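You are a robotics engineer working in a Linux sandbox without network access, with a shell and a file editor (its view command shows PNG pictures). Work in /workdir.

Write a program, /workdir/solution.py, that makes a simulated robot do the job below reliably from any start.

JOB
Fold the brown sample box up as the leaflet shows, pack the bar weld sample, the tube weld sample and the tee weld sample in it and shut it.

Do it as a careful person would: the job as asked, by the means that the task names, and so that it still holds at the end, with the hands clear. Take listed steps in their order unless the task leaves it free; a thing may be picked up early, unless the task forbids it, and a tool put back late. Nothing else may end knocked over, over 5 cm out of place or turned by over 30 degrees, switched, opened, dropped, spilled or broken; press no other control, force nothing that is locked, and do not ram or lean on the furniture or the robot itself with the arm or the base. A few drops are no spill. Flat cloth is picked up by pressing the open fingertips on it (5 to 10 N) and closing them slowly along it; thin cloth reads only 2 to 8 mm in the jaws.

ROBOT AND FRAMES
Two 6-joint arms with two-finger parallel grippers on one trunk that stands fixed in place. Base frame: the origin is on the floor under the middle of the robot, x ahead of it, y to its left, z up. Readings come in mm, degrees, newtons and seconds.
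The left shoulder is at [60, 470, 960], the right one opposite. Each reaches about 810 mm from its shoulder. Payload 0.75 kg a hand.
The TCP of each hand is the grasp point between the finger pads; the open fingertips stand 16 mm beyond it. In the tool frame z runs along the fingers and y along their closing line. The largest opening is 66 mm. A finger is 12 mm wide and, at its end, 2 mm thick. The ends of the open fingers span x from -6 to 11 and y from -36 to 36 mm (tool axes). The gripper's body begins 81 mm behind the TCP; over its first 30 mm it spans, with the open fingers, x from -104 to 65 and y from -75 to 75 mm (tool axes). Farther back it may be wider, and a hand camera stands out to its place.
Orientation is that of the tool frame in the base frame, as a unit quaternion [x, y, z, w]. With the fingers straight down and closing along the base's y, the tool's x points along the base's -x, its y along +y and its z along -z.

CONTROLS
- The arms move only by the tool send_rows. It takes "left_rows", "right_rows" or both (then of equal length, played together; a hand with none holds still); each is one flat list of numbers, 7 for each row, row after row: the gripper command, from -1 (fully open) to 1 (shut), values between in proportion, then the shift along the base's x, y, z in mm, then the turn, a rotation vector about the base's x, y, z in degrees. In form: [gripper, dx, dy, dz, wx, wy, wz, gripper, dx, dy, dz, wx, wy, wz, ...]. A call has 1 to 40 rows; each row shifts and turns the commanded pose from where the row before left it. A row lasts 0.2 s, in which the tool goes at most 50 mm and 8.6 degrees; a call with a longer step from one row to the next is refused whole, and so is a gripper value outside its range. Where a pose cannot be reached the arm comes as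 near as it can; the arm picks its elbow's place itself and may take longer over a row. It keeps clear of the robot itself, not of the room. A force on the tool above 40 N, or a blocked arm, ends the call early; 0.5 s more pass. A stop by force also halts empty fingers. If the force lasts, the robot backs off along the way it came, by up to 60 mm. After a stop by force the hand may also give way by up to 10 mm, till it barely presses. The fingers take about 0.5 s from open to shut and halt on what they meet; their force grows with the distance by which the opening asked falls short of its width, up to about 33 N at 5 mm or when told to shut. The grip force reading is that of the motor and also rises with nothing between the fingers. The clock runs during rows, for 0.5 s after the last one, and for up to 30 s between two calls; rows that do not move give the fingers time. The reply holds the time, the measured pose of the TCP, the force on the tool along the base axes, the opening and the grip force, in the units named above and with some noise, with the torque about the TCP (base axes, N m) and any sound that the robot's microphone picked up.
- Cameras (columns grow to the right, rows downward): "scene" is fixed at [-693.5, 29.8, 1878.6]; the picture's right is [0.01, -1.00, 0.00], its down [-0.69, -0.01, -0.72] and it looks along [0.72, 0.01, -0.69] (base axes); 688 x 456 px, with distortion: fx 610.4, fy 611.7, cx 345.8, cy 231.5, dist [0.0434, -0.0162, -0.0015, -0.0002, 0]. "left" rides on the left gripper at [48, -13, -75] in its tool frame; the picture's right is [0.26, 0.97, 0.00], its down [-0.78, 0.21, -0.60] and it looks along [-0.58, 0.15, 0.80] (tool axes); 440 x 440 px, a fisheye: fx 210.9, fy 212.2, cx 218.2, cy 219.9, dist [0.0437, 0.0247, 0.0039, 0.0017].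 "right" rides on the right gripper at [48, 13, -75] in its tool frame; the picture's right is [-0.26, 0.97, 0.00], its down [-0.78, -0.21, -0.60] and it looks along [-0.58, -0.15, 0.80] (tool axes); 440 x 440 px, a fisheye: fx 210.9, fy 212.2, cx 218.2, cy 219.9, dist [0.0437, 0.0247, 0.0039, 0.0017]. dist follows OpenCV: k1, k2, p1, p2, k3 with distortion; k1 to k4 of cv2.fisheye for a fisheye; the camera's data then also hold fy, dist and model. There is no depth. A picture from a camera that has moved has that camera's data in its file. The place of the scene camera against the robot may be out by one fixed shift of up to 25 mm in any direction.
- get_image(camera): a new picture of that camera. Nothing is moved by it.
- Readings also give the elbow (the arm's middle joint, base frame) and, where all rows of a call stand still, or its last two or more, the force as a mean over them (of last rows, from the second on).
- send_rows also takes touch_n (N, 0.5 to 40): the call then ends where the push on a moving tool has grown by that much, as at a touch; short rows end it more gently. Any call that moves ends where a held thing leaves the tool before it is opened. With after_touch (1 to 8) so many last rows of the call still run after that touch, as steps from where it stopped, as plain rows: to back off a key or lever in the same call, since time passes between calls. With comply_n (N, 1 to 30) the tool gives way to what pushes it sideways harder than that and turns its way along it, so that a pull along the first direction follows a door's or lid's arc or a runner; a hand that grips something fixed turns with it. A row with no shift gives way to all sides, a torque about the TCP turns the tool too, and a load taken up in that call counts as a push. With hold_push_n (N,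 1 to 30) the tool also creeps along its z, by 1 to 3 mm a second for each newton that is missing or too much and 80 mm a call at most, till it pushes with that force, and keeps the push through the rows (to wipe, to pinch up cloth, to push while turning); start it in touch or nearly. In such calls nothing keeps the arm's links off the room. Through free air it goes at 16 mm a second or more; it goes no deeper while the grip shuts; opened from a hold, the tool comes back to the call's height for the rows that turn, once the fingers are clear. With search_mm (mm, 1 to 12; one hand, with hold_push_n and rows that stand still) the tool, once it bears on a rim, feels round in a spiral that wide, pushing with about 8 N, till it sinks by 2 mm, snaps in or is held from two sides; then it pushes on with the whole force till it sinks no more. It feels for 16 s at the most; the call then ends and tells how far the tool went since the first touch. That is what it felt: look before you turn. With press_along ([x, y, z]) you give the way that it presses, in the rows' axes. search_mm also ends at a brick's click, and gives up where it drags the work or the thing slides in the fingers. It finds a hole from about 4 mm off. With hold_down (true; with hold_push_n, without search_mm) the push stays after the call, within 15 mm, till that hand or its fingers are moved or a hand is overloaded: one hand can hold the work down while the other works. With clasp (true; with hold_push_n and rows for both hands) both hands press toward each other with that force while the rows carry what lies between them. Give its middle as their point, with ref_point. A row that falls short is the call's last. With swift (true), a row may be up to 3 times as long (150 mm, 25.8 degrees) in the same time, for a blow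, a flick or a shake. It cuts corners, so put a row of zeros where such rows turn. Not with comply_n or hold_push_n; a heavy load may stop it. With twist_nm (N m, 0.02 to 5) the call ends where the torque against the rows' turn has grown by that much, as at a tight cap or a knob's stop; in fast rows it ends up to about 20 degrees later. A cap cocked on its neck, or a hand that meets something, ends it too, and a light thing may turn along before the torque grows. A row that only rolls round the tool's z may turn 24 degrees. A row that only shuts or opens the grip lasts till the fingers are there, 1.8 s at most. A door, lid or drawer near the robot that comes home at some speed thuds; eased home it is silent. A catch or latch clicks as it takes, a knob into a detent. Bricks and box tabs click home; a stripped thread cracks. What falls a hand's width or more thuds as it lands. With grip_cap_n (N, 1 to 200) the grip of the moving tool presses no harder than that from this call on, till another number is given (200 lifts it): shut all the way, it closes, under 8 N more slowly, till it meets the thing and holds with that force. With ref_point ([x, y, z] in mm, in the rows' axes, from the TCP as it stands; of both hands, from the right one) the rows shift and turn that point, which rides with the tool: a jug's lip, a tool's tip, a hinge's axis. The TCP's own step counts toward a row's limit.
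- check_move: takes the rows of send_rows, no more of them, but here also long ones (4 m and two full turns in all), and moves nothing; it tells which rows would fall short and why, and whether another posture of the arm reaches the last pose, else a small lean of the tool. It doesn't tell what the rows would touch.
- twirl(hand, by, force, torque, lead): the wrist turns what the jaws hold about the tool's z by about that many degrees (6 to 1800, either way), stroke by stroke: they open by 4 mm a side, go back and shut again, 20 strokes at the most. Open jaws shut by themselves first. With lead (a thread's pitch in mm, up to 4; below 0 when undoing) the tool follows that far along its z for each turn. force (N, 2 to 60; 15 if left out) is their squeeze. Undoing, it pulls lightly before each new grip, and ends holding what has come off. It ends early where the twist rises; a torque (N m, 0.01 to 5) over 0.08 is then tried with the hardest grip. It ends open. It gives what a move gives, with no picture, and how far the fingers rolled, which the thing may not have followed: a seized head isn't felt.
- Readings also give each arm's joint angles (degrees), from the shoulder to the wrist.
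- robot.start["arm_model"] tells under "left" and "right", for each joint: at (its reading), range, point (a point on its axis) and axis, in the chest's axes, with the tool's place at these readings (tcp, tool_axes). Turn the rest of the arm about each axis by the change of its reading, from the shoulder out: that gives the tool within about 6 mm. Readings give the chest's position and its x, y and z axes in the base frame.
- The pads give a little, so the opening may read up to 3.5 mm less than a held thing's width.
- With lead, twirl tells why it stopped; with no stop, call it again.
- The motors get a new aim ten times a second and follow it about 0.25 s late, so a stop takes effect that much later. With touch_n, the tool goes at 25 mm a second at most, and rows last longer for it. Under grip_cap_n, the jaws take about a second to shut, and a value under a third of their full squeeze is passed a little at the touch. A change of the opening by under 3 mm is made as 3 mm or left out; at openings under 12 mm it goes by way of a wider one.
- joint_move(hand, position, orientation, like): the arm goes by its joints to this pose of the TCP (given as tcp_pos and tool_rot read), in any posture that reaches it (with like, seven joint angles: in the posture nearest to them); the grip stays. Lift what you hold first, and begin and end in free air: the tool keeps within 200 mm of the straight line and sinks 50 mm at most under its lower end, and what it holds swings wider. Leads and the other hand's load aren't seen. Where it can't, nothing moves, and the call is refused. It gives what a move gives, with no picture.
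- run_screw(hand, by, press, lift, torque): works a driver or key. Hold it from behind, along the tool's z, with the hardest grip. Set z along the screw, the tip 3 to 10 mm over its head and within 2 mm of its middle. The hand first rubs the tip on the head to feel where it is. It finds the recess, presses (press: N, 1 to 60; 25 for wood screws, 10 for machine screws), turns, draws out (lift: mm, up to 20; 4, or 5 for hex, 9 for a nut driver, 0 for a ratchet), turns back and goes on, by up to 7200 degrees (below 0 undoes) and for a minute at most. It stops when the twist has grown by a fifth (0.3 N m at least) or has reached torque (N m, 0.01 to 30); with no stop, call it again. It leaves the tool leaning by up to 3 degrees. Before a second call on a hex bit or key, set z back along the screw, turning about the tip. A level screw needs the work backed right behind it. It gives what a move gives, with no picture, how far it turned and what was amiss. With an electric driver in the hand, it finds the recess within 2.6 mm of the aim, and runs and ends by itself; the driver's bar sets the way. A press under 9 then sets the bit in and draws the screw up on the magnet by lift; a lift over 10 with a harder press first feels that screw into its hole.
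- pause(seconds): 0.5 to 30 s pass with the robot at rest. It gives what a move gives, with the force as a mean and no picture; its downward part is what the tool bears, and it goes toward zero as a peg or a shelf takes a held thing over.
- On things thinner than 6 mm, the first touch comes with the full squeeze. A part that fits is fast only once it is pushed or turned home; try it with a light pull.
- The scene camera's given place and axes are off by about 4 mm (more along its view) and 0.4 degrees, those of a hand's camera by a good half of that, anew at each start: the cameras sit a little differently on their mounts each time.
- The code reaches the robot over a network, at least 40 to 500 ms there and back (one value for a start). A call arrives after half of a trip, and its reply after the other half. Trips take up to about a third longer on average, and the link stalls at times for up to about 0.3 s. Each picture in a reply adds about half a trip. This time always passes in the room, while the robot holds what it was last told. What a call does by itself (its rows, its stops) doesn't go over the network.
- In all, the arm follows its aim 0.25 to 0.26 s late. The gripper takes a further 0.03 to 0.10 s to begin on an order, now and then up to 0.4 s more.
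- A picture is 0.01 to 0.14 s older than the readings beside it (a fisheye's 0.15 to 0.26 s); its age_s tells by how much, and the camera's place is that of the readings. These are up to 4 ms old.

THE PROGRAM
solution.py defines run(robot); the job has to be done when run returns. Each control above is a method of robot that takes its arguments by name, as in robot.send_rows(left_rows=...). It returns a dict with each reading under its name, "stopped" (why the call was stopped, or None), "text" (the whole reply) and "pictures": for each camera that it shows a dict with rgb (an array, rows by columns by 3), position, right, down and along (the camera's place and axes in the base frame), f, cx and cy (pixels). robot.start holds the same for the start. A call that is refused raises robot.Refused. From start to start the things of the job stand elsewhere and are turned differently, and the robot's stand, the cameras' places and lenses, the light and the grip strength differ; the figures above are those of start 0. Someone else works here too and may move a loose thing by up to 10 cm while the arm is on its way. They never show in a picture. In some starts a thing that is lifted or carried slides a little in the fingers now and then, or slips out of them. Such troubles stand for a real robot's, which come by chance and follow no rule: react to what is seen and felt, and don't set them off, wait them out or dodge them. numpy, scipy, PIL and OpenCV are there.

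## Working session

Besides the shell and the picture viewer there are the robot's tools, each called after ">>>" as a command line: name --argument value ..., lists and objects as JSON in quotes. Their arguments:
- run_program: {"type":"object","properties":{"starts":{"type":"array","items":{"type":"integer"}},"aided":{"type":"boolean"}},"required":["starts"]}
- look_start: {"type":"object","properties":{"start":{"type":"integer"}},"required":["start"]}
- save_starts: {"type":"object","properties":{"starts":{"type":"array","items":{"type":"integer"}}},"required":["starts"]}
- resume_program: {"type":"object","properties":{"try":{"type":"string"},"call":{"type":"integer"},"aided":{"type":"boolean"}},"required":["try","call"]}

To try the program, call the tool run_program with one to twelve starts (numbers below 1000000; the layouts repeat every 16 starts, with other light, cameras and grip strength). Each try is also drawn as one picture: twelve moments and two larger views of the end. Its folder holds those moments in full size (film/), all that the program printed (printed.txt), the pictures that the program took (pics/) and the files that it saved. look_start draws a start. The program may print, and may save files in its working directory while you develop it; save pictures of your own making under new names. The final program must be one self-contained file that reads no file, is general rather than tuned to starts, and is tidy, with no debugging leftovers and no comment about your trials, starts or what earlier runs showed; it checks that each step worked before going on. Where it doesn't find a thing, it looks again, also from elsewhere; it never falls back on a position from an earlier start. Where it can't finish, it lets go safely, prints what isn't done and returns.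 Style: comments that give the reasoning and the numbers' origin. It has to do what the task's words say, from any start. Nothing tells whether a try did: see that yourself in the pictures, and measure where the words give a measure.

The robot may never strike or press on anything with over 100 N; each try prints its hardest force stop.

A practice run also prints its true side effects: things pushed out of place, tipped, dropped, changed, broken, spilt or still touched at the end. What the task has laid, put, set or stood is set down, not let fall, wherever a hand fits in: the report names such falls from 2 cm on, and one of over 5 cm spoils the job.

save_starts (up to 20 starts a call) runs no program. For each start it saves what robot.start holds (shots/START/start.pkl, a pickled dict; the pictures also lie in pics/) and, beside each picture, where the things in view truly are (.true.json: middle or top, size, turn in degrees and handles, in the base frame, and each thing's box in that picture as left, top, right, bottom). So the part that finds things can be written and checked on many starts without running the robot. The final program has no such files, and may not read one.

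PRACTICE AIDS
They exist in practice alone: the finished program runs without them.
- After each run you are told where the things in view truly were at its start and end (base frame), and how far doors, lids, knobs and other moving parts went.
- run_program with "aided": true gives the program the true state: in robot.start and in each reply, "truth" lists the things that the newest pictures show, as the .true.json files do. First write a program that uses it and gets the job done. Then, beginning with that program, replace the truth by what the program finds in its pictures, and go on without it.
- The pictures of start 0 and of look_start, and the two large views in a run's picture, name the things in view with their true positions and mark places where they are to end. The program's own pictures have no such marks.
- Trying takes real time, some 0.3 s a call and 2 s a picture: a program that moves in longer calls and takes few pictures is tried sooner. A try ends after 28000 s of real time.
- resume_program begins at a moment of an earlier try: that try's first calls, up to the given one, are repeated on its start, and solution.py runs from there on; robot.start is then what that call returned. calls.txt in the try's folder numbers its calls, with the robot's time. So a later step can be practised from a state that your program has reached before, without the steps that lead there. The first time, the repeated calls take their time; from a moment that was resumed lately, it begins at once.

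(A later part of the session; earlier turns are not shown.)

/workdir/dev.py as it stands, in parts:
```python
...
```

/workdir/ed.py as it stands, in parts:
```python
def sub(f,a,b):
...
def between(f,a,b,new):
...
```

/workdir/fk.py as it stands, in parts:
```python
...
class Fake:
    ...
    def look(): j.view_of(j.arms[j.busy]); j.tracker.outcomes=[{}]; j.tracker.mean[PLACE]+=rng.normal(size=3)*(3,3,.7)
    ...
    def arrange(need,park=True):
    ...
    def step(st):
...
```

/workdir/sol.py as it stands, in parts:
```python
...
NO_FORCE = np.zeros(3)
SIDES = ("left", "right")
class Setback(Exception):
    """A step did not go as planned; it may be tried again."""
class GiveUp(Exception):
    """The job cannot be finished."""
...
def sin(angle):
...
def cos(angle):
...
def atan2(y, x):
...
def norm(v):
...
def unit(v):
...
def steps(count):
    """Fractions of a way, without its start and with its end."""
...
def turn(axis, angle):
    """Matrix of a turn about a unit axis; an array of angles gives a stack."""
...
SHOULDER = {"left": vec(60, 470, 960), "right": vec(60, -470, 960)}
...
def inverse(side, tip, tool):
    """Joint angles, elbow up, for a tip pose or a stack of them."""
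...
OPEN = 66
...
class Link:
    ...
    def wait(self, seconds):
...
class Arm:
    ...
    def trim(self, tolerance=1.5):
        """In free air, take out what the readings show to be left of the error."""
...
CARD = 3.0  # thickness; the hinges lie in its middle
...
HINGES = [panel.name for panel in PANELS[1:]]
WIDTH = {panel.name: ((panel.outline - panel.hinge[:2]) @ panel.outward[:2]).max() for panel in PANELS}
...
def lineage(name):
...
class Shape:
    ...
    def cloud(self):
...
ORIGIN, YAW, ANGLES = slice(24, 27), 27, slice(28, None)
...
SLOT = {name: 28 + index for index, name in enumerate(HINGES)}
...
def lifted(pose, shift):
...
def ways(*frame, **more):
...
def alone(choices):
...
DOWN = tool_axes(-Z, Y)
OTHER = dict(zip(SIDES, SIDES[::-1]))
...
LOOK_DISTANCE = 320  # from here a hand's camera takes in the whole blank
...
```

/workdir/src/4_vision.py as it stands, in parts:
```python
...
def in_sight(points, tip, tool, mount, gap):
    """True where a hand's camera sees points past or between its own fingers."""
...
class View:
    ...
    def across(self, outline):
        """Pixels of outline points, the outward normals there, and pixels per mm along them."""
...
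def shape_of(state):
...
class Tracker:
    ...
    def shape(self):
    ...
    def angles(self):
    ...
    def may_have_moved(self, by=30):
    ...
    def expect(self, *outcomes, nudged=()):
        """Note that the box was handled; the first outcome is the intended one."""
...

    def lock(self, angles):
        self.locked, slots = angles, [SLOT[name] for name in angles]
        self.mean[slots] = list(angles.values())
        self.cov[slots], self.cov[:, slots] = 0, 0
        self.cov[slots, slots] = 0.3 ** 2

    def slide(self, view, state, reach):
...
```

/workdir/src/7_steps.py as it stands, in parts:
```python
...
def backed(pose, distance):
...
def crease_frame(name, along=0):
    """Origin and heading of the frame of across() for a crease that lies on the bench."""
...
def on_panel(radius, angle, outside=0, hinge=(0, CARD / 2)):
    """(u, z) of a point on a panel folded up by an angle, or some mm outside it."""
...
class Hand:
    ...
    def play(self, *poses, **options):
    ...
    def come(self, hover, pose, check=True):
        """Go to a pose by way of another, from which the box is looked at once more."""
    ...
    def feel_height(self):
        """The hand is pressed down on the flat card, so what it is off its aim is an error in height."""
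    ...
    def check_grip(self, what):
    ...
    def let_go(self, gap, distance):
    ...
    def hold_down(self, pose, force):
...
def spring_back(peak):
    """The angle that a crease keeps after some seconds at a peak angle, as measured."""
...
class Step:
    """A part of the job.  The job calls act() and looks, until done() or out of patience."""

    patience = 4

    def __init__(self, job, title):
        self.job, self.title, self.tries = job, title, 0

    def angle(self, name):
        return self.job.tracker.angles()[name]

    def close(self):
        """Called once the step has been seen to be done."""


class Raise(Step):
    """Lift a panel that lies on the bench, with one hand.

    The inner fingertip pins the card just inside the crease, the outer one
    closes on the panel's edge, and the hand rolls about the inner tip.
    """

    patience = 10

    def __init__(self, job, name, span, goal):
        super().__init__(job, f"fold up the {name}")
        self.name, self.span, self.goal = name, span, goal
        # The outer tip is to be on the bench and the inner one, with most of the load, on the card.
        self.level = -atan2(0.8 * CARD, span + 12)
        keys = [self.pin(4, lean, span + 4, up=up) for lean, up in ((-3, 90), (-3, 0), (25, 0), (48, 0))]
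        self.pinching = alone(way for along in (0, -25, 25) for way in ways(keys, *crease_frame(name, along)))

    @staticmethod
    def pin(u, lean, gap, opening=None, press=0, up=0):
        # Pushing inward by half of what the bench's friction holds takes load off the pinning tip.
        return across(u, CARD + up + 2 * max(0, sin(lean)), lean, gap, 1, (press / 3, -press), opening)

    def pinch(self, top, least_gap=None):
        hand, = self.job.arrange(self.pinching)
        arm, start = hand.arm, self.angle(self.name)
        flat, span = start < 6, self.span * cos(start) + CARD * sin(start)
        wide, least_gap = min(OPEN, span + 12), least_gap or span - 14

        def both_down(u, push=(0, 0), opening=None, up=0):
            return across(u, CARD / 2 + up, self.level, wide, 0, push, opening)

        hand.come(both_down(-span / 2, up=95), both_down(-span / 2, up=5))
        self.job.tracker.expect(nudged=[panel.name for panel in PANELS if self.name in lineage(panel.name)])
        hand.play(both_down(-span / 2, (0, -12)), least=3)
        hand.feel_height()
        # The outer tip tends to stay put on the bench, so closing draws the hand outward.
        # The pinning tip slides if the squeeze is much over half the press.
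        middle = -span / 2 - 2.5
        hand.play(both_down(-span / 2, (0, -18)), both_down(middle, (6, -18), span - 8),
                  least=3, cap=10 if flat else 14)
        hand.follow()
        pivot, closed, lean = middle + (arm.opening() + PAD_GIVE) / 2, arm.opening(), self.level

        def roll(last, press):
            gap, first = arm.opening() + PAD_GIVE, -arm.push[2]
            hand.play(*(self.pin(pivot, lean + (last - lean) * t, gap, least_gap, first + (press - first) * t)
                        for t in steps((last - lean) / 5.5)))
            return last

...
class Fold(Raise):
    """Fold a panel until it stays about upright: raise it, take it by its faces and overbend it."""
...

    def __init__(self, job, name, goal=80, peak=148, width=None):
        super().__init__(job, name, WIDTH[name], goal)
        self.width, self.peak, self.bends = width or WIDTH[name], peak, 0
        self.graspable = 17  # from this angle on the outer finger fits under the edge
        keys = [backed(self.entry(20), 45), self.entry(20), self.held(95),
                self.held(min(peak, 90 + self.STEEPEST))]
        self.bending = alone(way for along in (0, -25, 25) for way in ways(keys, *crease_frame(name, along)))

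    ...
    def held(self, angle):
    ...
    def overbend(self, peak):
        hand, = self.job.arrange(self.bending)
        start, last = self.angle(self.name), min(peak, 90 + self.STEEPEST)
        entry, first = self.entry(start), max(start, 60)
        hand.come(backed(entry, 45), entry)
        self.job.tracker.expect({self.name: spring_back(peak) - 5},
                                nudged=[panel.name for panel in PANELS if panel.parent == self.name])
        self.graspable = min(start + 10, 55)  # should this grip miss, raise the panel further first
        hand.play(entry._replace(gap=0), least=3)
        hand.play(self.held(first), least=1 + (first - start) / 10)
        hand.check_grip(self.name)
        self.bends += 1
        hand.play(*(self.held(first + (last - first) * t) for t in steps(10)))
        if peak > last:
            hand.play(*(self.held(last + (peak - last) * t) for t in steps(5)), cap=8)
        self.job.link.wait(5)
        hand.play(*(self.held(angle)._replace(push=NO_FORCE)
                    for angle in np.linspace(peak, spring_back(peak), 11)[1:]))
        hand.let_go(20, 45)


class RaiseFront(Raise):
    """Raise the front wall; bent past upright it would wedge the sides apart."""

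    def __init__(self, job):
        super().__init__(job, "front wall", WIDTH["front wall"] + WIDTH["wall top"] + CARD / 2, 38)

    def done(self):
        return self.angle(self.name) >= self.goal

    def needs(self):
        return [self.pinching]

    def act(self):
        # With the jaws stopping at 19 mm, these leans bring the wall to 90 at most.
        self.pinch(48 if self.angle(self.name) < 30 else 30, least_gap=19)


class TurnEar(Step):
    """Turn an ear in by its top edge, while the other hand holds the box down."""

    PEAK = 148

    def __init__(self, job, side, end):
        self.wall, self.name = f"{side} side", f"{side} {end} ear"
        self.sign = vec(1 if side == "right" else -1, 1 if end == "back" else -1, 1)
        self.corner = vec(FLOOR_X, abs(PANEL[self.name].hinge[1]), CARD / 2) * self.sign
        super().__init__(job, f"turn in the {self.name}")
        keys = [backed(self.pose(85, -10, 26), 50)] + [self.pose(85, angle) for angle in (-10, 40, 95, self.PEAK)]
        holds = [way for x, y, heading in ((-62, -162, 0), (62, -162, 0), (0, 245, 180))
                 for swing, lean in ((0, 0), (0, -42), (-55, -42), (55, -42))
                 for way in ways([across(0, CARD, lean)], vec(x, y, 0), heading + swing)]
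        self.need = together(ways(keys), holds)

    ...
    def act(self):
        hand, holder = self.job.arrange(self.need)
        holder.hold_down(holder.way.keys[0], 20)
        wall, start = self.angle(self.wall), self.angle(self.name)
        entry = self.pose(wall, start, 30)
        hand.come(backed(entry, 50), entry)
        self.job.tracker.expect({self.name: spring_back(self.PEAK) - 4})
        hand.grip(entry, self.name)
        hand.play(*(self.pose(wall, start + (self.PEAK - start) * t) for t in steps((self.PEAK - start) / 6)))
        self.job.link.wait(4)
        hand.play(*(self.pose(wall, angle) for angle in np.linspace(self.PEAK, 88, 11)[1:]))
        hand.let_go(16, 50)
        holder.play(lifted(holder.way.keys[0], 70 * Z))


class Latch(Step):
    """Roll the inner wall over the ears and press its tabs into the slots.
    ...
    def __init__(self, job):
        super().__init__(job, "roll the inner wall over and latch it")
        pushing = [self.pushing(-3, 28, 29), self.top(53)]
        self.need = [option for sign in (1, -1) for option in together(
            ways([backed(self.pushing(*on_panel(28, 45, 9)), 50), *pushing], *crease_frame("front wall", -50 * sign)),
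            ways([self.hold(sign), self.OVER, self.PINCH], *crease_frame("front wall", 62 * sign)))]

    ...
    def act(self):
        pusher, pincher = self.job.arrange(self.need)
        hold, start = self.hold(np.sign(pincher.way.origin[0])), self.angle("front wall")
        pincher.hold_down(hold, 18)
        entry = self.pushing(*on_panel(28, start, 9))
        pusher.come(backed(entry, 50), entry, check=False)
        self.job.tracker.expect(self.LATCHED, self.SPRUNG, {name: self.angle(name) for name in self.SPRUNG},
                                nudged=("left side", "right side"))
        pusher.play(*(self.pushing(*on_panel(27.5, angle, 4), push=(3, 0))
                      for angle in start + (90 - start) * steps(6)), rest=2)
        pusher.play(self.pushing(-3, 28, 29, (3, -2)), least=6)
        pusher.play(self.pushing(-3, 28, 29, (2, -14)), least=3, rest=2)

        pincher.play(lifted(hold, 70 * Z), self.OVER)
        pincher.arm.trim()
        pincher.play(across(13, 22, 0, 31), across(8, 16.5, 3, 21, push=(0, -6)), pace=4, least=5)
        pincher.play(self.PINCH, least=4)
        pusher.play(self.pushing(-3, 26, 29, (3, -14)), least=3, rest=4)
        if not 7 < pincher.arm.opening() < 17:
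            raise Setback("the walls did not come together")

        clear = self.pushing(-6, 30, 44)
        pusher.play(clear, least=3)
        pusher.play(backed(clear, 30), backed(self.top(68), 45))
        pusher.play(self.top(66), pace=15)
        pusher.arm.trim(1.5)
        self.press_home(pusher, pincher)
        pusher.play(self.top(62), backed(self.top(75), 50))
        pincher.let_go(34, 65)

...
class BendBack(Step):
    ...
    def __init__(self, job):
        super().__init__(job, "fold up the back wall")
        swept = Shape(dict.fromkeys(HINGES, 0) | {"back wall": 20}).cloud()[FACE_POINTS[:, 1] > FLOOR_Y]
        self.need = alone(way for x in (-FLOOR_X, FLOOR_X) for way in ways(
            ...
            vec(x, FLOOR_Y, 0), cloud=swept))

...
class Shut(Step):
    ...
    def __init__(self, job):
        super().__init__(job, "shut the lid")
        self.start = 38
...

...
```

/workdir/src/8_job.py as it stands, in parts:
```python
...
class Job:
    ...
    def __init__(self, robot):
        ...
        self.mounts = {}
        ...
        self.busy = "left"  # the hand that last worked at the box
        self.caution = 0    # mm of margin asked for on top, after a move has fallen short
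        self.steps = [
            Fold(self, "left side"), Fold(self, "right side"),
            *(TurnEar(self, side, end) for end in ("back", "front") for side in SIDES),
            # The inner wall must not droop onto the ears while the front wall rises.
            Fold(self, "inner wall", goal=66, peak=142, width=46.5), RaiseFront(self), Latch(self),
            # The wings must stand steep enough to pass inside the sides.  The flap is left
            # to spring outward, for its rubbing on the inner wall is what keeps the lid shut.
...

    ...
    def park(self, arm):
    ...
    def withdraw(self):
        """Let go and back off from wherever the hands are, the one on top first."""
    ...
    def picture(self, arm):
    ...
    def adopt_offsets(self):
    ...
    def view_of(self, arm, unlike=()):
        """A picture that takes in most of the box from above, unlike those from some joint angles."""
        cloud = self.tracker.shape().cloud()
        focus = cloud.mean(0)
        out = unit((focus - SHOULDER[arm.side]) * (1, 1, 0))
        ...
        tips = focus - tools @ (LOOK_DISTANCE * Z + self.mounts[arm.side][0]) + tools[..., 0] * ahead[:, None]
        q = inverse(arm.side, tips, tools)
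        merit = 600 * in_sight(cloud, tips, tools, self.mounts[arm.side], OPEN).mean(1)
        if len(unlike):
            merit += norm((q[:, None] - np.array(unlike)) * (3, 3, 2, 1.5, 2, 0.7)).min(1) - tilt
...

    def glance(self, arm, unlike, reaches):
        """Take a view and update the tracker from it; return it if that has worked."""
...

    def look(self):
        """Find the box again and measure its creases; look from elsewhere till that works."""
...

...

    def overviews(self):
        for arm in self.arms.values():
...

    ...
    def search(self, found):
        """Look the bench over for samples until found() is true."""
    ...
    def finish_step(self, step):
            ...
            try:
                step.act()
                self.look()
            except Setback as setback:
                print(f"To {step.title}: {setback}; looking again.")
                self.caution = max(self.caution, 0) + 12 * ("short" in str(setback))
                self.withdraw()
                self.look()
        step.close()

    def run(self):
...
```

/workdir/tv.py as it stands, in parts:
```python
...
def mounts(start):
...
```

```bash
cd /workdir; cat tv.py | head -40; python3 pv.py 056_start11 28 78 79; cp v/a.png v/b.png; python3 pv.py 056_start9 30 33
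```

```text
import glob,pickle,time,sys,json
from sol import *
from dev import load
np.set_printoptions(suppress=True,precision=1,linewidth=200)
def mounts(start):
    m={}
    for side in SIDES:
        tool=Rotation.from_quat(start[side+'_tool_rot']).as_matrix(); tcp=vec(*start[side+'_tcp_pos']); eye,axes=camera_pose(start['pictures'][side]); m[side]=(eye-tcp)@tool-TIP,tool.T@axes
    return m
def draw(view,shape,sc=1):
    im=view.rgb.copy(); o=shape.outline(view.eye)
    if sc!=1: im=cv2.resize(im,None,fx=sc,fy=sc,interpolation=cv2.INTER_CUBIC)
    for p,b in zip((view.project(o.points)+.5)*sc-.5,o.on_bench): cv2.circle(im,(int(round(p[0])),int(round(p[1]))),1 if sc>1 else 0,(0,255,0) if b else (255,0,255),-1)
    return im
def mkview(f,m):
    c=load(f); side=f.split('_')[-1][:-4]; v=View(side,c,m[side]); v.rgb=c['rgb']; return v
def benchmap(b,T=None):
    im=np.zeros((*b.inside.shape,3),np.uint8); im[b.inside>0]=(60,80,140); im[b.standing<0]=(255,255,255); im[b.loose<0]=(255,255,0)
    i,j=b.cells(b.tracker.shape().points(EDGE_POINTS,EDGE_OWNERS)); im[i,j]=(255,150,0); im[(190-60)//5]=(0,255,255)
    return np.ascontiguousarray(im[::-1,::-1])
def save(tiles,cols):
    from PIL import Image
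    tiles=tiles+[tiles[0]*0]*(-len(tiles)%cols); Image.fromarray(np.vstack([np.hstack(tiles[i:i+cols]) for i in range(0,len(tiles),cols)])).save('/workdir/v/a.png')
if __name__=='__main__':
  tiles=[]
  for s in (3,4,5,7,10,13):
    d=f'runs/017_start{s}'; start,L,P=pickle.load(open(d+'/log.pkl','rb')); m=mounts(start); T=P[-1][4]
    views=[mkview(f,m) for f in sorted(glob.glob(d+'/pics/*t.png'))]; t=Tracker(); t0=time.time(); v0=t.find_blank(views); t1=time.time()
    ok=[t.observe(v,30) for v in views if v is not v0]; t2=time.time(); b=Bench(t,views); t3=time.time()
    print(s,bool(v0),''.join('.x'[not o] for o in ok),t.place()-[*T['box']['centre'][:2],T['box']['yaw']],f'{t.height():.1f} times {t1-t0:.1f} {t2-t1:.1f} {t3-t2:.1f}',t.mean[:6],t.mean[12:18])
    for k in b.samples:
        n,x=min(((n,x) for n,x in T.items() if 'weld' in n),key=lambda a:norm(k.centre-a[1]['centre'][:2])); print('   ',n[:4],k.centre-x['centre'][:2],f"{(k.heading-x['yaw']+90)%180-90:.0f} {k.length:.0f}x{k.width:.0f}",end='')
    print(); tiles.append(benchmap(b))
  save(tiles,3)
```

View /workdir/v/b.png

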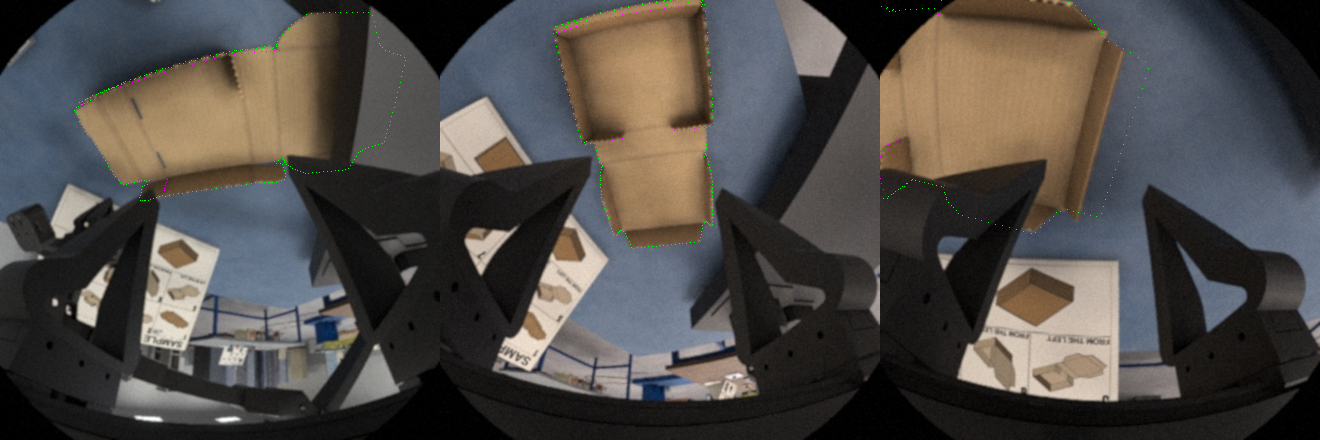

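```bash
cd /workdir; ./o 056_start4 trace | grep -v "view_of" | awk '/^14[0-9] /,/^151 /' | cut -c1-200 | head -20; cat src/6_planner.py; cat ed.py
```

```text
140 let_go:1185 l e0,0,-1 F0,1,-6 g19.7 
141 travel:1854 l e-0,1,0 F1,-0,-6 g66.0 
#   look 142 @362,173,11 e2,3,0 rbe=-8(-1)
#  hands [('l', '0,0,0', -1), ('r', '-62,-162,0', 1)] 34
143 travel:1854 r e-1,4,-1 F-11,-12,2 g0.0 
144 confirm:1942 pic31 
#  confirm @362,173,11 e3,2,0 rbe=-8(-1)
145 come:1162 r e-1,3,1 F-0,1,3 g0.0 
146 trim:331 r e1,-2,-3 F11,14,-5 g0.0 
147 trim:331 r e1,-2,-1 F9,10,-6 g0.0 
148 hold_down:1189 r e-0,-3,2 F-3,-3,1 g0.0 stopped in row 3 (right hand): the force on the tool passed its limit at 40 N (t @=363,171,11
# ! 148 To turn in the right back ear: stopped in row 3 (right hand): the force on the tool passed its limit at 40 N (the readings are from after the stop); the commanded pose is now the measured one;
149 withdraw:1877 r e1,2,0 F9,10,-3 g18.0 
150 withdraw:1878 r e2,6,12 F-0,1,-5 g18.0 
151 travel:1854 l e-1,-1,-1 F-4,2,1 g66.0 

# ---------------------------------------------------------------- planning

COMFORT = 30   # mm of margin worth moving the box for: a step shoves it by about that much
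SPARE = 5      # mm that a hand may be short of its margin while it only carries the box
HAND_GAP = 8   # between the hands' balls; at this the robot lets them work side by side


def placed(points, places, height):
    """Points of the box frame in the base frame, for each of some places (x, y, yaw)."""
    origins = np.c_[places[:, :2], np.full(len(places), height)]
    return points @ turn(Z, -places[:, 2]) + origins[:, None]


def moved(pose, origin, axes):
    return Pose(origin + axes @ pose.tip, axes @ pose.tool, pose.gap, axes @ pose.push)


def lifted(pose, shift):
    return pose._replace(tip=pose.tip + shift, push=NO_FORCE)


class Way:
    """One hand's part in a step: a frame on the box, and key poses of its motion in that frame.

    flip is -1 for the hand turned by half about its fingers.  cloud holds
    points that the card will sweep.
    """

    def __init__(self, side, flip, keys, origin=np.zeros(3), heading=0, cloud=np.zeros((0, 3))):
        self.side, self.flip, self.keys = side, vec(flip, flip, 1), keys
        self.origin, self.axes = origin, turn(Z, heading)
        keys = [self.in_box(key) for key in keys]
        self.tips, self.tools = np.array([k.tip for k in keys]), np.array([k.tool for k in keys])
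        self.balls = np.concatenate([hand_balls(k.tip, k.tool, k.gap) for k in keys] + [cloud])
        self.radii = np.r_[np.tile(HAND_RADII, len(keys)), np.zeros(len(cloud))]

    def in_box(self, pose):
        return moved(pose._replace(tool=pose.tool * self.flip), self.origin, self.axes)

    def margin(self, bench, places):
        """For each place of the box, the mm to spare against joint limits and obstacles."""
        height = bench.tracker.height()
        q = inverse(self.side, placed(self.tips, places, height), turn(Z, places[:, 2:]) @ self.tools)
        margin = joint_margin(q).min(1)
        margin[(abs(np.diff(q, axis=1)) > 150).any((1, 2))] = -99  # a joint would have to unwind
        near = margin > -20
        room = bench.room(placed(self.balls, places[near], height), self.radii)
        backed = bench.support(placed(self.origin[None], places[near], height))[:, 0] - 15
        margin[near] = np.minimum(margin[near], np.minimum(room, backed))
        return margin

    def gap_to(self, other):
        return (norm(self.balls[:, None] - other.balls) - self.radii[:, None] - other.radii).min()


def ways(*frame, **more):
    return [Way(side, flip, *frame, **more) for side in SIDES for flip in (1, -1)]


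# A need lists the options for a step; an option has one way for each hand that takes part.

def alone(choices):
    return [(way,) for way in choices]


def together(firsts, seconds):
    return [(a, b) for a in firsts for b in seconds if a.side != b.side and a.gap_to(b) > HAND_GAP]


def ease(need, bench, places):
    """The margin of each option (rows) at each place (columns)."""
    margins = {way: way.margin(bench, places) for way in set(itertools.chain(*need))}
    return np.array([np.min([margins[way] for way in option], 0) for option in need])


class Planner:
    """Finds where the box should lie for the coming steps, and how to slide it there.

    Places form a grid round the present one.  With each grip the box can be
    taken through one connected region of it; regrips lead from region to region.
    """

    PITCH = vec(15, 15, 7.5)
    METRIC, REGRIP = vec(1, 1, 2.5), 150  # a degree, and a new grip, in mm of travel
    NEIGHBOURS = np.ones((3, 3, 3))
    FOOTING = np.array([(x, y, 0) for x in (-75, 75) for y in (-70, 100)], float)  # round its centre of mass

    def __init__(self, bench, grips, can_turn):
        self.bench, here, height = bench, bench.tracker.place(), bench.tracker.height()
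        low = np.r_[np.minimum((PLATFORM_EDGE, -350) - here[:2], 0), -175 * can_turn] / self.PITCH
        high = np.r_[np.maximum((620, 550) - here[:2], 0), 175 * can_turn] / self.PITCH
        ticks = [np.arange(int(a), int(b) + 1) for a, b in zip(low, high)]
        self.places = here + self.PITCH * np.stack(np.meshgrid(*ticks, indexing="ij"), -1)
        self.home = tuple(-int(a) for a in low)

        # The box may go wherever it is clear, or at least no worse off than now.
        footing = bench.support(placed(self.FOOTING, self.places.reshape(-1, 3), height))
        footing = footing.min(1).reshape(self.places.shape[:3])
        free = footing >= min(5, footing[self.home])
        self.room = np.full(free.shape, -99.0)
        cloud = Shape(bench.tracker.angles()).cloud()
        self.room[free] = np.concatenate([bench.room(placed(cloud, part, height), 0)
                                          for part in np.array_split(self.places[free], 20)])
        free &= self.room >= min(0, self.room[self.home] - 2)

        self.reach = {}
        for grip in grips:
            margin = np.full(free.shape, -99.0)
            margin[free] = np.minimum(grip.margin(bench, self.places[free]), COMFORT)
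            self.reach[grip] = margin, ndimage.label(margin > -SPARE, self.NEIGHBOURS)[0]
        # For each place, how many grips it takes to get there, and the margin of the last.
        self.hops, self.hold = np.full(free.shape, 99), np.full(free.shape, -99.0)
        self.hops[self.home], self.hold[self.home] = 0, COMFORT
        for hop in range(1, 5):
            earlier = self.hops < hop
            for margin, labels in self.reach.values():
                new = np.isin(labels, labels[earlier]) & (labels > 0) & ~earlier
                self.hops[new], self.hold[new] = hop, np.maximum(self.hold, margin)[new]

    def distance(self, cell):
        return norm((self.places - self.places[cell]) * self.METRIC)

    def target(self, needs, least):
        """The cell for the first need that leaves least to do for the later ones, or None."""
        cells = np.argwhere((self.hops < 99) & (self.hops > 0))
        margin = ease(needs[0], self.bench, self.places[tuple(cells.T)]).max(0)
        if not (margin >= least).any():
            return None
        fit = cells[margin >= np.clip(margin.max() - 8, least, least + COMFORT)]
        fit = fit[::len(fit) // 400 + 1]
        # Work back from the last need over a sample of the places.  Costs are in mm of travel.
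        places = self.places[tuple(np.r_[fit, cells[::len(cells) // 800 + 1]].T)]
        moves = self.REGRIP + norm((places[:, None] - places) * self.METRIC)
        cost = np.zeros(len(places))
        for need in needs[:0:-1]:
            cost += np.clip(COMFORT - ease(need, self.bench, places).max(0), 0, 60) ** 2 / 8
            cost = np.minimum(cost, (moves + cost).min(1))
        now = self.distance(self.home) + self.REGRIP * self.hops - 3 * np.minimum(self.room, 40) - 2 * self.hold
        return tuple(fit[(cost[:len(fit)] + now[tuple(fit.T)]).argmin()])

    def first_leg(self, goal):
        """The grip for the first part of the way to a cell, and the places passed with it."""
        while True:
            legs, detour = [], self.distance(goal) / 20
            for grip, (margin, labels) in self.reach.items():
                region = (labels == labels[goal]) & (labels > 0)
                merit = np.where(region & (self.hops < self.hops[goal]),
                                 np.minimum(np.minimum(margin, self.hold), margin[goal]) - detour, -np.inf)
                legs.append((merit.max(), np.unravel_index(merit.argmax(), merit.shape), grip, region))
            _, start, grip, region = max(legs, key=lambda leg: leg[0])
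            if start == self.home:
                return grip, self.path(region, goal)
            goal = start

    def path(self, region, goal):
        """Spread a wave from the goal, then walk back through it as straight as can be."""
        waves = [self.distance(goal) == 0]
        while not waves[-1][self.home]:
            waves.append(ndimage.binary_dilation(waves[-1], self.NEIGHBOURS, mask=region))
        cell, path = np.array(self.home), []
        for left in range(len(waves) - 1, 0, -1):
            near = np.argwhere(waves[left - 1])
            near = near[abs(near - cell).max(1) <= 1]
            cell = near[norm(near - cell - (goal - cell) / left).argmin()]
            path.append(self.places[tuple(cell)])
        return path
def sub(f,a,b):
    s=open(f).read(); assert s.count(a)==1,(f,a[:60],s.count(a)); open(f,'w').write(s.replace(a,b))
def between(f,a,b,new):
    s=open(f).read(); i=s.index(a); j=s.index(b,i); open(f,'w').write(s[:i]+new+s[j:])
A,V,B,P,S,J=('/workdir/src/'+n+'.py' for n in '2_arm 4_vision 5_bench 6_planner 7_steps 8_job'.split())
```

```bash
cd /workdir; cat > e1.py <<'EOF'
from ed import *
# --- tracker
sub(V,'''    def lock(self, angles):
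        self.locked, slots = angles, [SLOT[name] for name in angles]
        self.mean[slots] = list(angles.values())
        self.cov[slots], self.cov[:, slots] = 0, 0
        self.cov[slots, slots] = 0.3 ** 2
''','''    def assume(self, angles, spread):
        """Take angles as known to within a spread, so that they need no search."""
        slots = [SLOT[name] for name in angles]
        self.mean[slots], self.outcomes = list(angles.values()), [{}]
        self.cov[slots], self.cov[:, slots] = 0, 0
        self.cov[slots, slots] = spread ** 2

    def lock(self, angles):
        self.locked = angles
        self.assume(angles, 0.3)

    def doubt(self, names):
        """Have the next view search for some creases afresh."""
        if not self.outcomes[0]:
            self.outcomes = [{name: self.mean[SLOT[name]] for name in names if name not in self.locked}]

    def wobble(self):
        """How far the points of the box's cloud may be out, for the doubt about its creases."""
        state = self.mean.copy()
        state[ANGLES] -= np.sqrt(self.cov.diagonal()[ANGLES]) + [15 * (name in self.outcomes[0]) for name in HINGES]
        return shape_of(state).cloud() - self.shape().cloud()
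''')
# --- viewpoints
between(J,'        cloud = self.tracker.shape().cloud()\n        focus','        q = inverse(arm.side, tips, tools)','''        cloud, wobble, mount = self.tracker.shape().cloud(), self.tracker.wobble(), self.mounts[arm.side]
        doubt = (wobble ** 2).sum(1)
        out = unit((cloud.mean(0) - SHOULDER[arm.side]) * (1, 1, 0))
        tilt, bearing, spin, ahead, drawn = np.array([
            (*slant, spin, ahead, drawn) for spin in range(0, 360, 30) for ahead in (0, 60) for drawn in (0, 0.5)
            for slant in ((0, 0), (15, 0), (30, 0), (25, 70), (25, -70), (45, 0), (45, 35), (45, -35))], float).T
        focus = cloud.mean(0) + np.outer(drawn, doubt @ cloud / doubt.sum() - cloud.mean(0))
        tools = turn(Z, bearing) @ turn(np.cross(out, Z), tilt) @ DOWN @ turn(Z, spin)
        tips = focus - tools @ (LOOK_DISTANCE * Z + mount[0]) + tools[..., 0] * ahead[:, None]
''')
sub(J,'''        merit = 600 * in_sight(cloud, tips, tools, self.mounts[arm.side], OPEN).mean(1)
''','''        # A crease in doubt is measured only where its panel would move across the line of sight.
        seen = in_sight(cloud, tips, tools, mount, OPEN)
        telling = norm(np.cross(unit(cloud - (tips + tools @ mount[0])[:, None]), wobble))
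        merit = 600 * seen.mean(1) + 300 * (seen * telling) @ np.sqrt(doubt) / (doubt.sum() + 20)
''')
between(J,'    def look(self):','    def overviews','''    def look(self, afresh=False):
        """Find the box again and measure its creases; look from elsewhere till that works."""
        self.tracker.may_have_moved()
        arm = self.arms[self.busy]
        tried = self.viewpoints[arm.side] = self.viewpoints[arm.side][-2:] * afresh
        for attempt in range(6):
            if attempt == 3:  # perhaps other creases have changed than were meant to
                self.tracker.outcomes = [{}]
                self.tracker.doubt([name for name, angle in self.tracker.angles().items() if angle > 10])
            view = self.glance(arm, tried, (55, 150))
            tried.append(arm.aim)
            if view:
                return view
            self.park(self.arms[OTHER[arm.side]])
        raise GiveUp("the box is not to be recognised")

    def confirm(self, arm):
        """From close by, put the box's place right; someone may even have moved it."""
        if not self.tracker.confirm(self.picture(arm)):
            self.alarms += 1
            if self.alarms <= 2:  # after two fresh looks at the box, it is the close view that misleads
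                raise Setback("the box is not where it was seen")
        self.adopt_offsets()

''')
sub(J,'''        self.caution = 0    # mm of margin asked for on top, after a move has fallen short
''','''        self.caution = 0    # mm of margin asked for on top, after a move has fallen short
        self.alarms = 0     # close views that did not fit, since an action last went through
        self.viewpoints = {side: [] for side in SIDES}  # joint angles of the latest looks
''')
sub(J,'''                step.act()
                self.look()
''','''                step.act()
                self.alarms = 0
                self.look()
''')
sub(J,'''                self.withdraw()
                self.look()
''','''                self.withdraw()
                self.tracker.doubt(step.creases)
                self.look(afresh=True)
''')
sub(J,'''            # The inner wall must not droop onto the ears while the front wall rises.
            Fold(self, "inner wall", goal=66, peak=142, width=46.5), RaiseFront(self), Latch(self),
''','''            # The inner wall must stand about upright for the jaws to span it and the front wall.
            # Only in the middle do the fingers pass between the ears.
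            Fold(self, "inner wall", goal=79, peak=145, width=46.5, spots=[0]), RaiseFront(self), Latch(self),
''')
# --- steps
sub(S,'''    patience = 4

    def __init__(self, job, title):
        self.job, self.title, self.tries = job, title, 0
''','''    patience = 6

    def __init__(self, job, title, *creases):
        self.job, self.title, self.creases, self.tries = job, title, creases, 0
''')
between(S,'''    patience = 10

    def __init__(self, job, name, span, goal):''','        # The outer tip tends to stay put','''    patience = 10
    # On a flat panel the pinning tip slides if the squeeze is much over half the press.
    # Pushing inward, by less than the bench's friction holds, takes load off it.
    SQUEEZE, INWARD = 10, 0.33

    def __init__(self, job, name, span, goal, spots):
        super().__init__(job, f"fold up the {name}", name)
        self.name, self.span, self.goal = name, span, goal
        # The outer tip is to be on the bench and the inner one, with most of the load, on the card.
        self.level = -atan2(0.8 * CARD, span + 12)
        keys = [self.pin(4, lean, span + 4, up=up) for lean, up in ((-3, 90), (-3, 0), (25, 0), (48, 0))]
        self.pinching = alone(way for along in spots for way in ways(keys, *crease_frame(name, along)))

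    def pin(self, u, lean, gap, opening=None, press=0, up=0):
        return across(u, CARD + up + 2 * max(0, sin(lean)), lean, gap, 1, (self.INWARD * press, -press), opening)

    def approach(self, hand, pose):
        hand.come(lifted(pose, 90 * Z), pose)

    def pinch(self, top):
        hand, = self.job.arrange(self.pinching)
        arm, start = hand.arm, self.angle(self.name)
        flat, span = start < 6, self.span * cos(start) + CARD * sin(start)
        wide, least_gap = min(OPEN, span + 12), span - 14

        def both_down(u, push=(0, 0), opening=None, up=0):
            return across(u, CARD / 2 + up, self.level, wide, 0, push, opening)

        self.approach(hand, both_down(-span / 2, up=5))
        self.job.tracker.expect(nudged=[name for name in HINGES if self.name in lineage(name) and WIDTH[name] > 10])
        hand.play(both_down(-span / 2, (0, -12)), least=3)
        hand.feel_height()
''')
sub(S,'''        # The pinning tip slides if the squeeze is much over half the press.
        middle = -span / 2 - 2.5
        hand.play(both_down(-span / 2, (0, -18)), both_down(middle, (6, -18), span - 8),
                  least=3, cap=10 if flat else 14)
''','''        middle = -span / 2 - 2.5
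        hand.play(both_down(-span / 2, (0, -18)), both_down(middle, (18 * self.INWARD, -18), span - 8),
                  least=3, cap=self.SQUEEZE if flat else 14)
''')
sub(S,'''    def __init__(self, job, name, goal=80, peak=148, width=None):
        super().__init__(job, name, WIDTH[name], goal)
''','''    def __init__(self, job, name, goal=80, peak=148, width=None, spots=(0, -25, 25)):
        super().__init__(job, name, WIDTH[name], goal, spots)
''')
sub(S,'self.bending = alone(way for along in (0, -25, 25) for','self.bending = alone(way for along in spots for')
sub(S,'''        self.job.tracker.expect({self.name: spring_back(peak) - 5},
''','''        self.job.tracker.expect({self.name: start},
''')
sub(S,'''        self.job.link.wait(5)
        hand.play(*(self.held(angle)._replace(push=NO_FORCE)
                    for angle in np.linspace(peak, spring_back(peak), 11)[1:]))
        hand.let_go(20, 45)
''','''        self.job.link.wait(5)
        hand.play(*(self.held(angle)._replace(push=NO_FORCE)
                    for angle in np.linspace(peak, spring_back(peak), 11)[1:]))
        hand.check_grip(self.name)
        self.job.tracker.assume({self.name: spring_back(peak) - 3}, 5)
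        hand.let_go(20, 45)
''')
between(S,'class RaiseFront(Raise):','class TurnEar','''class RaiseFront(Raise):
    """Raise the front wall till a finger fits under it, pinching it by the inner wall's foot."""

    # The outer tip must not slip up the inner wall, which would only fold over.
    SQUEEZE, INWARD = 14, 0.15

    def __init__(self, job):
        super().__init__(job, "front wall", WIDTH["front wall"] + WIDTH["wall top"] + CARD / 2, 19, [0])

    def done(self):
        return self.angle(self.name) >= self.goal

    def needs(self):
        return [self.pinching]

    def approach(self, hand, pose):
        # The inner wall's top edge overhangs its foot, so the hand comes down farther out.
        super().approach(hand, lifted(pose, -14 * Y))
        hand.play(pose, least=3)
        hand.arm.trim()

    def act(self):
        self.pinch(48 - max(0, self.angle(self.name)) / 2)


''')
sub(S,'super().__init__(job, f"turn in the {self.name}")','super().__init__(job, f"turn in the {self.name}", self.name)')
sub(S,'holder.hold_down(holder.way.keys[0], 20)','holder.hold_down(holder.way.keys[0], 18)')
sub(S,'self.job.tracker.expect({self.name: spring_back(self.PEAK) - 4})','self.job.tracker.expect({self.name: start})')
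sub(S,'''np.linspace(self.PEAK, 88, 11)[1:]))
''','''np.linspace(self.PEAK, 88, 11)[1:]))
        hand.check_grip(self.name)
        self.job.tracker.assume({self.name: spring_back(self.PEAK) - 4}, 3)
''')
sub(S,'''        super().__init__(job, "roll the inner wall over and latch it")
        pushing = [self.pushing(-3, 28, 29), self.top(53)]
''','''        super().__init__(job, "roll the inner wall over and latch it", "front wall")
        pushing = [backed(self.before(25), 50), self.before(25), self.pushing(-3, 28, 29), self.top(53)]
''')
sub(S,'ways([backed(self.pushing(*on_panel(28, 45, 9)), 50), *pushing], *crease','ways(pushing, *crease')
sub(S,'''    @staticmethod
    def top(z, force=0):''','''    def under(self, angle, outside, push=(0, 0)):
        """At the front wall's outer face; a low wall is taken farther out, lest the floor lift."""
        u, z = on_panel(np.interp(angle, (30, 90), (42, 27.5)), angle, outside)
        return self.pushing(u, max(z, 9), push=push)

    def before(self, angle):
        return lifted(self.under(angle, 9), -30 * Y)

    @staticmethod
    def top(z, force=0):''')
between(S,'        pincher.hold_down(hold, 18)','        pusher.play(self.pushing(-3, 28, 29, (3, -2))','''        pincher.hold_down(hold, 20)
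        pusher.come(backed(self.before(start), 50), self.before(start), check=False)
        self.job.tracker.expect(self.LATCHED, self.SPRUNG, {name: self.angle(name) for name in self.SPRUNG},
                                nudged=("left side", "right side"))
        pusher.play(self.under(start, 9), pace=10)
        pusher.play(*(self.under(angle, 4, (3, 0)) for angle in start + (90 - start) * steps(10)), rest=2)
''')
sub(S,'super().__init__(job, "fold up the back wall")','super().__init__(job, "fold up the back wall", "back wall")')
sub(S,'super().__init__(job, "shut the lid")','super().__init__(job, "shut the lid", "back wall", "lid")')
EOF
python3 e1.py && ./build.sh && cat build.sh fk.py | head -60; cat src/5_bench.py | sed -n 1,165p
```

```text
2104 sol.py
#!/bin/bash
cd /workdir; cat src/[1-8]_*.py > sol.py; python3 -c "import sol" && wc -l sol.py
"""dry run of planner and steps on saved bench maps (dev only)"""
import sys,traceback,os; from tv import *; import sol
def truth(s):
    T={}
    for f in glob.glob(f'/workdir/shots/{s}/pics/*.true.json'):
        for t in json.load(open(f))['things']: T[t['name']]=t
    return T
class Fake:
    class Refused(Exception): pass
    def __init__(s,n): s.start=pickle.load(open(f'/workdir/shots/{n}/start.pkl','rb')); s.r=dict(s.start); s.r['text']=''; s.t=0; s.n=0
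    def rep(s,dt): s.t+=dt+.3; s.n+=1; return dict(s.r)
    def joint_move(s,hand,position,orientation,like): return s.rep(1)
    def pause(s,seconds): return s.rep(seconds)
    def send_rows(s,grip_cap_n=None,**kw):
        (k,rows),=kw.items(); h=k[:-5]; rows=np.reshape(rows,(-1,7)); assert len(rows)<=40 and norm(rows[:,1:4]).max()<=50 and norm(rows[:,4:]).max()<=8.6
        p=vec(*s.r[h+'_tcp_pos']); R=Rotation.from_quat(s.r[h+'_tool_rot']).as_matrix()
        for r in rows: p=p+r[1:4]; R=turn_by(r[4:])@R
        s.r[h+'_tcp_pos']=p; s.r[h+'_tool_rot']=Rotation.from_matrix(R).as_quat(); s.r[h+'_finger_gap']=max(33*(1-r[0]),s.grip); return s.rep(.5+.2*len(rows))
    grip=2
_p=Raise.pinch
def pinch(s,*a,**k):
    rb=s.job.link.robot; g=rb.grip; rb.grip=s.span
    try: _p(s,*a,**k)
    finally: rb.grip=g
Raise.pinch=pinch
def dry(n,verbose=True,seed=0):
    rng=np.random.default_rng(seed); rb=Fake(n); j=Job(rb); T=truth(n); b=T['brown sample box']; j.tracker.mean[PLACE]=*b['centre'][:2],b['yaw']; log=[]
    j.bench=Bench.__new__(Bench); j.bench.tracker=j.tracker; j.bench.inside,j.bench.standing=pickle.load(open(f'/workdir/maps/{n}.pkl','rb'))
    j.bench.set_samples([Sample(vec(*t['centre'][:2]),t['yaw'],t['size'][0]+6,t['size'][1]+8) for k,t in T.items() if 'weld' in k])
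    j.survey=lambda:[j.park(a) for a in j.arms.values()]; j.confirm=lambda a:None; j.picture=lambda a:None; j.bench.spot_samples=lambda v:j.bench.samples; j.samples_in_tray=lambda:[]
    def look(): j.view_of(j.arms[j.busy]); j.tracker.outcomes=[{}]; j.tracker.mean[PLACE]+=rng.normal(size=3)*(3,3,.7)
    j.look=look; Hand.check_grip=lambda s,w:None; Arm.trim=lambda s,t=0:None; fs=Job.finish_step; P=Planner.first_leg; A=Job.arrange
    def leg(s,goal):
        g,p=P(s,goal); log.append(f'>{g.side[0]}({p[-1][0]:.0f},{p[-1][1]:.0f},{p[-1][2]:.0f})'); return g,p
    def arrange(need,park=True):
        hs=A(j,need,park); log.append(''.join(h.arm.side[0] for h in hs)+f'{j.margins(need).max():.0f}'); return hs
    def step(st):
        rb.grip=10 if isinstance(st,(Latch,Pack)) else 2; log.append('|'+''.join(w[0] for w in getattr(st,'name',type(st).__name__).split())); fs(j,st)
    Planner.first_leg=leg; j.finish_step=step; j.arrange=arrange; sol.print=lambda s:log.append('!'+s[:110]); t0=time.time()
    try: j.run()
    except Exception: log.append(traceback.format_exc()[-700:])
    Planner.first_leg=P; print(n,f'{rb.t:.0f}s {rb.n}c cpu{time.time()-t0:.0f}',' '.join(log)); return j
if __name__=='__main__':
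    for n in sys.argv[1:]: dry(int(n))

# --------------------------------------------------------------- the bench

MAP_LOW, MAP_HIGH, MAP_CELL = vec(60, -720), vec(960, 900), 5
PLATFORM_EDGE, PLATFORM_TOP = 190, 833  # the robot's own, as check_move reports them
TRUNK_EDGE, BASE_RADIUS = 100, 130      # keep the hands off the trunk and the arms' bases
STAND_HEIGHT = 270                      # of the leaflet on its stand
SAMPLE_HEIGHT = 22                      # the tallest sample lies 20 high

# A sample lying flat: its middle, the heading of its long axis, and its size.
Sample = namedtuple("Sample", "centre heading length width")


def bench_grid(cell, height, margin=0, low=MAP_LOW, high=MAP_HIGH):
    x, y = (np.arange(a - margin, b + margin, cell) for a, b in zip(low, high))
    return np.stack(np.broadcast_arrays(x[:, None], y, height), -1).astype(np.float32)


def signed_distance(mask):
    """Distance in mm from a set of map cells, negative inside it."""
    if mask.all() or not mask.any():
        return np.full(mask.shape, -999 if mask.all() else 999, np.float32)
    outside, inside = (cv2.distanceTransform(m.astype(np.uint8), cv2.DIST_L2, 5) for m in (~mask, mask))
    return (outside - inside) * MAP_CELL


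def opened(mask, size):
    kernel = cv2.getStructuringElement(cv2.MORPH_ELLIPSE, (size, size))
    return cv2.morphologyEx(mask.astype(np.uint8), cv2.MORPH_OPEN, kernel) > 0


def convex_hull(mask):
    hull = np.zeros(mask.shape, np.uint8)
    if mask.any():
        cv2.fillConvexPoly(hull, cv2.convexHull(cv2.findNonZero(mask.astype(np.uint8))), 1)
    return hull > 0


def prism_distance(beside, above):
    return np.hypot(np.maximum(beside, 0), np.maximum(above, 0)) + np.minimum(np.maximum(beside, above), 0)


def grey_blobs(view, grid, allowed):
    """The samples that stand on a patch of a level plane: what is neither card nor bench."""
    cell = grid[1, 0, 0] - grid[0, 0, 0]
    # Card and bench blend to grey in a thin line; the hands and their shadows are dark.
    plain = opened((view.kind == 0) & (view.grey > 0.35 * view.bench_grey), 3).astype(np.float32)
    # Only over its footprint does a sample block the sight both low down and higher up.
    layers = np.stack([grid + 2 * Z, grid + 14 * Z]).astype(np.float32)
    spots = view.project(layers)
    clear = view.shows(layers).all(0) & (view.eye[2] - grid[..., 2] > cos(58) * norm(view.eye - grid))
    solid = (pick_up(plain, spots[0]) > 0.5) & (pick_up(plain, spots[1]) > 0.5) & clear & allowed
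    labels, _ = ndimage.label(opened(cv2.morphologyEx(solid.astype(np.uint8), cv2.MORPH_CLOSE, np.ones((4, 4))), 5))
    cut_off, grey = set(labels[ndimage.maximum_filter(~clear, 5)]), pick_up(view.grey, spots[1])
    blobs = []
    for label, window in enumerate(ndimage.find_objects(labels), 1):
        mine = labels[window] == label
        if label not in cut_off and np.percentile(grey[window][mine], 70) > 0.8 * view.bench_grey:
            points = grid[window][mine][:, :2].astype(float)
            spread, axes = np.linalg.eigh(np.cov(points.T))
            width, length = np.sqrt(12 * spread)  # as of an evenly filled rectangle
            if 700 < mine.sum() * cell ** 2 < 7000 and length < 150:
                blobs.append(Sample(points.mean(0), atan2(axes[1, 1], axes[0, 1]), length, width))
    return blobs


class Bench:
    """Maps of the bench top: its extent, what stands on it, and the loose samples."""

    def __init__(self, tracker, views):
        self.tracker = tracker
        grid = bench_grid(MAP_CELL, tracker.height())
        blue, bright = np.zeros((2, *grid.shape[:2]))
        for view in map(tracker.corrected, views):
            spots, clear = view.project(grid), view.shows(grid)
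            kind = pick_up(view.kind, spots)
            blue += clear & (kind < -0.5)
            bright += clear & (kind > -0.5) & (pick_up(view.grey, spots) > view.bench_grey)
        crossings = tracker.shape().crossings(vec(0, 0, 1e6), grid.reshape(-1, 3))
        blank = np.isfinite(crossings.min(1)).reshape(blue.shape)
        free = opened(blue > 0, 3) | ndimage.maximum_filter(blank, 5) & (grid[..., 0] > PLATFORM_EDGE)
        # The bench is convex: it is the hull of the blue that hangs together with the blank.
        # Its blue legs, which show beyond its edge, are too thin to count.
        labels = ndimage.label(opened(free, 15))[0]
        top = convex_hull(labels == np.bincount(labels[blank & (labels > 0)], minlength=1).argmax())
        # A thing that stands there hides its footing from every view; samples are too small to count.
        labels, count = ndimage.label(opened(top & ~free & (bright > 0), 3))
        standing = np.zeros_like(top)
        for label in range(1, count + 1):
            if opened(labels == label, 15).any():
                standing |= convex_hull(opened(labels == label, 5))
        self.inside, self.standing = -signed_distance(top), signed_distance(standing)
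        self.set_samples([])
        for view in views:
            self.spot_samples(view)

    def cells(self, points):
        index = ((points[..., :2] - MAP_LOW) / MAP_CELL + 0.5).astype(np.int32)
        rows, columns = self.inside.shape
        return index[..., 0].clip(0, rows - 1), index[..., 1].clip(0, columns - 1)

    def support(self, points):
        """How far points are inside the bench's edge."""
        return self.inside[self.cells(points)]

    def set_samples(self, samples):
        self.samples = samples
        mask = np.zeros(self.inside.shape, np.uint8)
        for sample in samples:
            corners = cv2.boxPoints(((0, 0), (sample.length, sample.width), sample.heading))
            cells = (corners + sample.centre - MAP_LOW)[:, ::-1] / MAP_CELL
            cv2.fillConvexPoly(mask, np.round(cells).astype(np.int32), 1)
        self.loose = signed_distance(mask > 0)

    def spot_samples(self, view):
        """Replace what is known of the samples by what a view shows of its part of the bench."""
        height = self.tracker.height()
        middle = view.eye + view.tool[:, 2] * (height - view.eye[2]) / view.tool[2, 2]
        grid = bench_grid(2.5, height, 0, np.maximum(middle[:2] - 400, MAP_LOW), np.minimum(middle[:2] + 400, MAP_HIGH))
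        allowed = (self.support(grid) > 5) & (self.standing[self.cells(grid)] > 10) & (grid[..., 0] > PLATFORM_EDGE)
        seen = [blob for blob in grey_blobs(view, grid, allowed)
                if blob.length > 50 and self.standing[self.cells(blob.centre)] > 25 and not self.in_tray(blob.centre)]
        kept = []
        for sample in self.samples:
            point = np.r_[sample.centre, height + 5][None, None]
            gone = view.shows(point).all() and pick_up(view.kind, view.project(point)).max() < -0.5
            if not gone and all(norm(blob.centre - sample.centre) > 25 for blob in seen):
                kept.append(sample)
        self.set_samples(kept + seen)
        return seen

    def in_tray(self, point):
        x, y, yaw = self.tracker.place()
        return (abs((point - (x, y)) @ turn(Z, yaw)[:2, :2]) < PANEL["floor"].outline[0] + 5).all()

    def room(self, centres, radii):
        """Least clearance of each set of balls, less margins for what the maps may be out by."""
        cells, up = self.cells(centres), centres[..., 2] - self.tracker.height()
        stand = prism_distance(self.standing[cells], up - STAND_HEIGHT) - 20
        samples = prism_distance(self.loose[cells], up - SAMPLE_HEIGHT) - 6
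        # Card that lies flat passes under the platform.
        platform = prism_distance(centres[..., 0] - PLATFORM_EDGE, centres[..., 2] - PLATFORM_TOP) - 15
        bases = np.hypot(centres[..., 0] - SHOULDER["left"][0], abs(centres[..., 1]) - SHOULDER["left"][1])
        robot = np.minimum(platform, np.minimum(centres[..., 0] - TRUNK_EDGE, bases - BASE_RADIUS))
        robot = np.where(up + radii < 10, 999, robot)
        return (np.minimum(np.minimum(stand, samples), robot) - radii).min(-1)


# Balls that enclose a hand, from the fingertips: three to a finger (these move
# with the opening), the rail's ends, motor, camera, camera mount and wrist.
HAND_BALLS = np.array([(0, 3, -10), (0, -3, -10), (0, 8, -41), (0, -8, -41), (0, 10, -71), (0, -10, -71),
                       (0, 48, -111), (0, -48, -111), (0, 0, -141), (38, 0, -106), (-74, 0, -136), (0, 0, -216)], float)
HAND_RADII = vec(9, 9, 18, 18, 27, 27, 27, 27, 45, 27, 36, 45)
FINGER_SIGN = vec(1, -1, 1, -1, 1, -1, 0, 0, 0, 0, 0, 0)


def hand_balls(tip, tool, gap):
    balls = HAND_BALLS + np.outer(FINGER_SIGN, Y) * gap / 2
    return tip[..., None, :] + balls @ np.swapaxes(tool, -1, -2)


def cloud_room(centres, radii, cloud):
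    """Least clearance of each set of balls from a cloud of points."""
    return (norm(centres[..., None, :] - cloud).min(-1) - radii).min(-1)
```

```bash
cd /workdir; sed -i 's/def look(): j.view_of/def look(afresh=False): j.view_of/' fk.py; (python3 fk.py 4 & python3 fk.py 13 & python3 fk.py 14 & wait) 2>&1 | cut -c1-700; echo 056_start11 > cfg.txt; nproc
```

```text
14 864s 340c cpu16 |ls l56 l-2 |rs >l(369,130,95) l56 l44 |lbe rl16 |rbe >l(341,182,11) lr35 |lfe lr4 |rfe lr13 |iw l23 >l(310,292,3) l33 |fw l24 |L rl5 |lw >l(523,150,73) l38 l29 |rw l55 l16 |f >l(439,111,22) l32 l24 |B >l(382,124,1) l6 |P r81 l79 l77 |S lr11 !The box is folded, packed and shut.
4 880s 348c cpu18 |ls l81 l56 |rs l27 >l(374,233,86) l43 |lbe >l(408,95,-5) lr34 |rbe lr29 |lfe lr21 |rfe >l(339,260,-5) lr36 |iw l41 l31 |fw l40 |L >l(347,239,4) rl35 |lw >l(515,185,81) l43 l30 |rw l42 l46 |f >l(387,138,8) l37 l42 |B l0 |P l71 r48 >l(331,110,-20) r40 |S lr13 !The box is folded, packed and shut.
13 862s 347c cpu24 |ls >l(472,189,-5) l35 l8 |rs >l(377,179,25) l69 l41 |lbe >l(404,229,-13) lr34 |rbe lr35 |lfe lr18 |rfe >l(349,259,-6) lr35 |iw l46 l28 |fw l46 |L rl9 |lw >l(378,276,-25) l47 l27 |rw l30 >l(410,195,13) l32 |f l42 l48 |B l3 |P >l(403,99,-14) r36 r32 r8 |S lr17 !The box is folded, packed and shut.
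2
```

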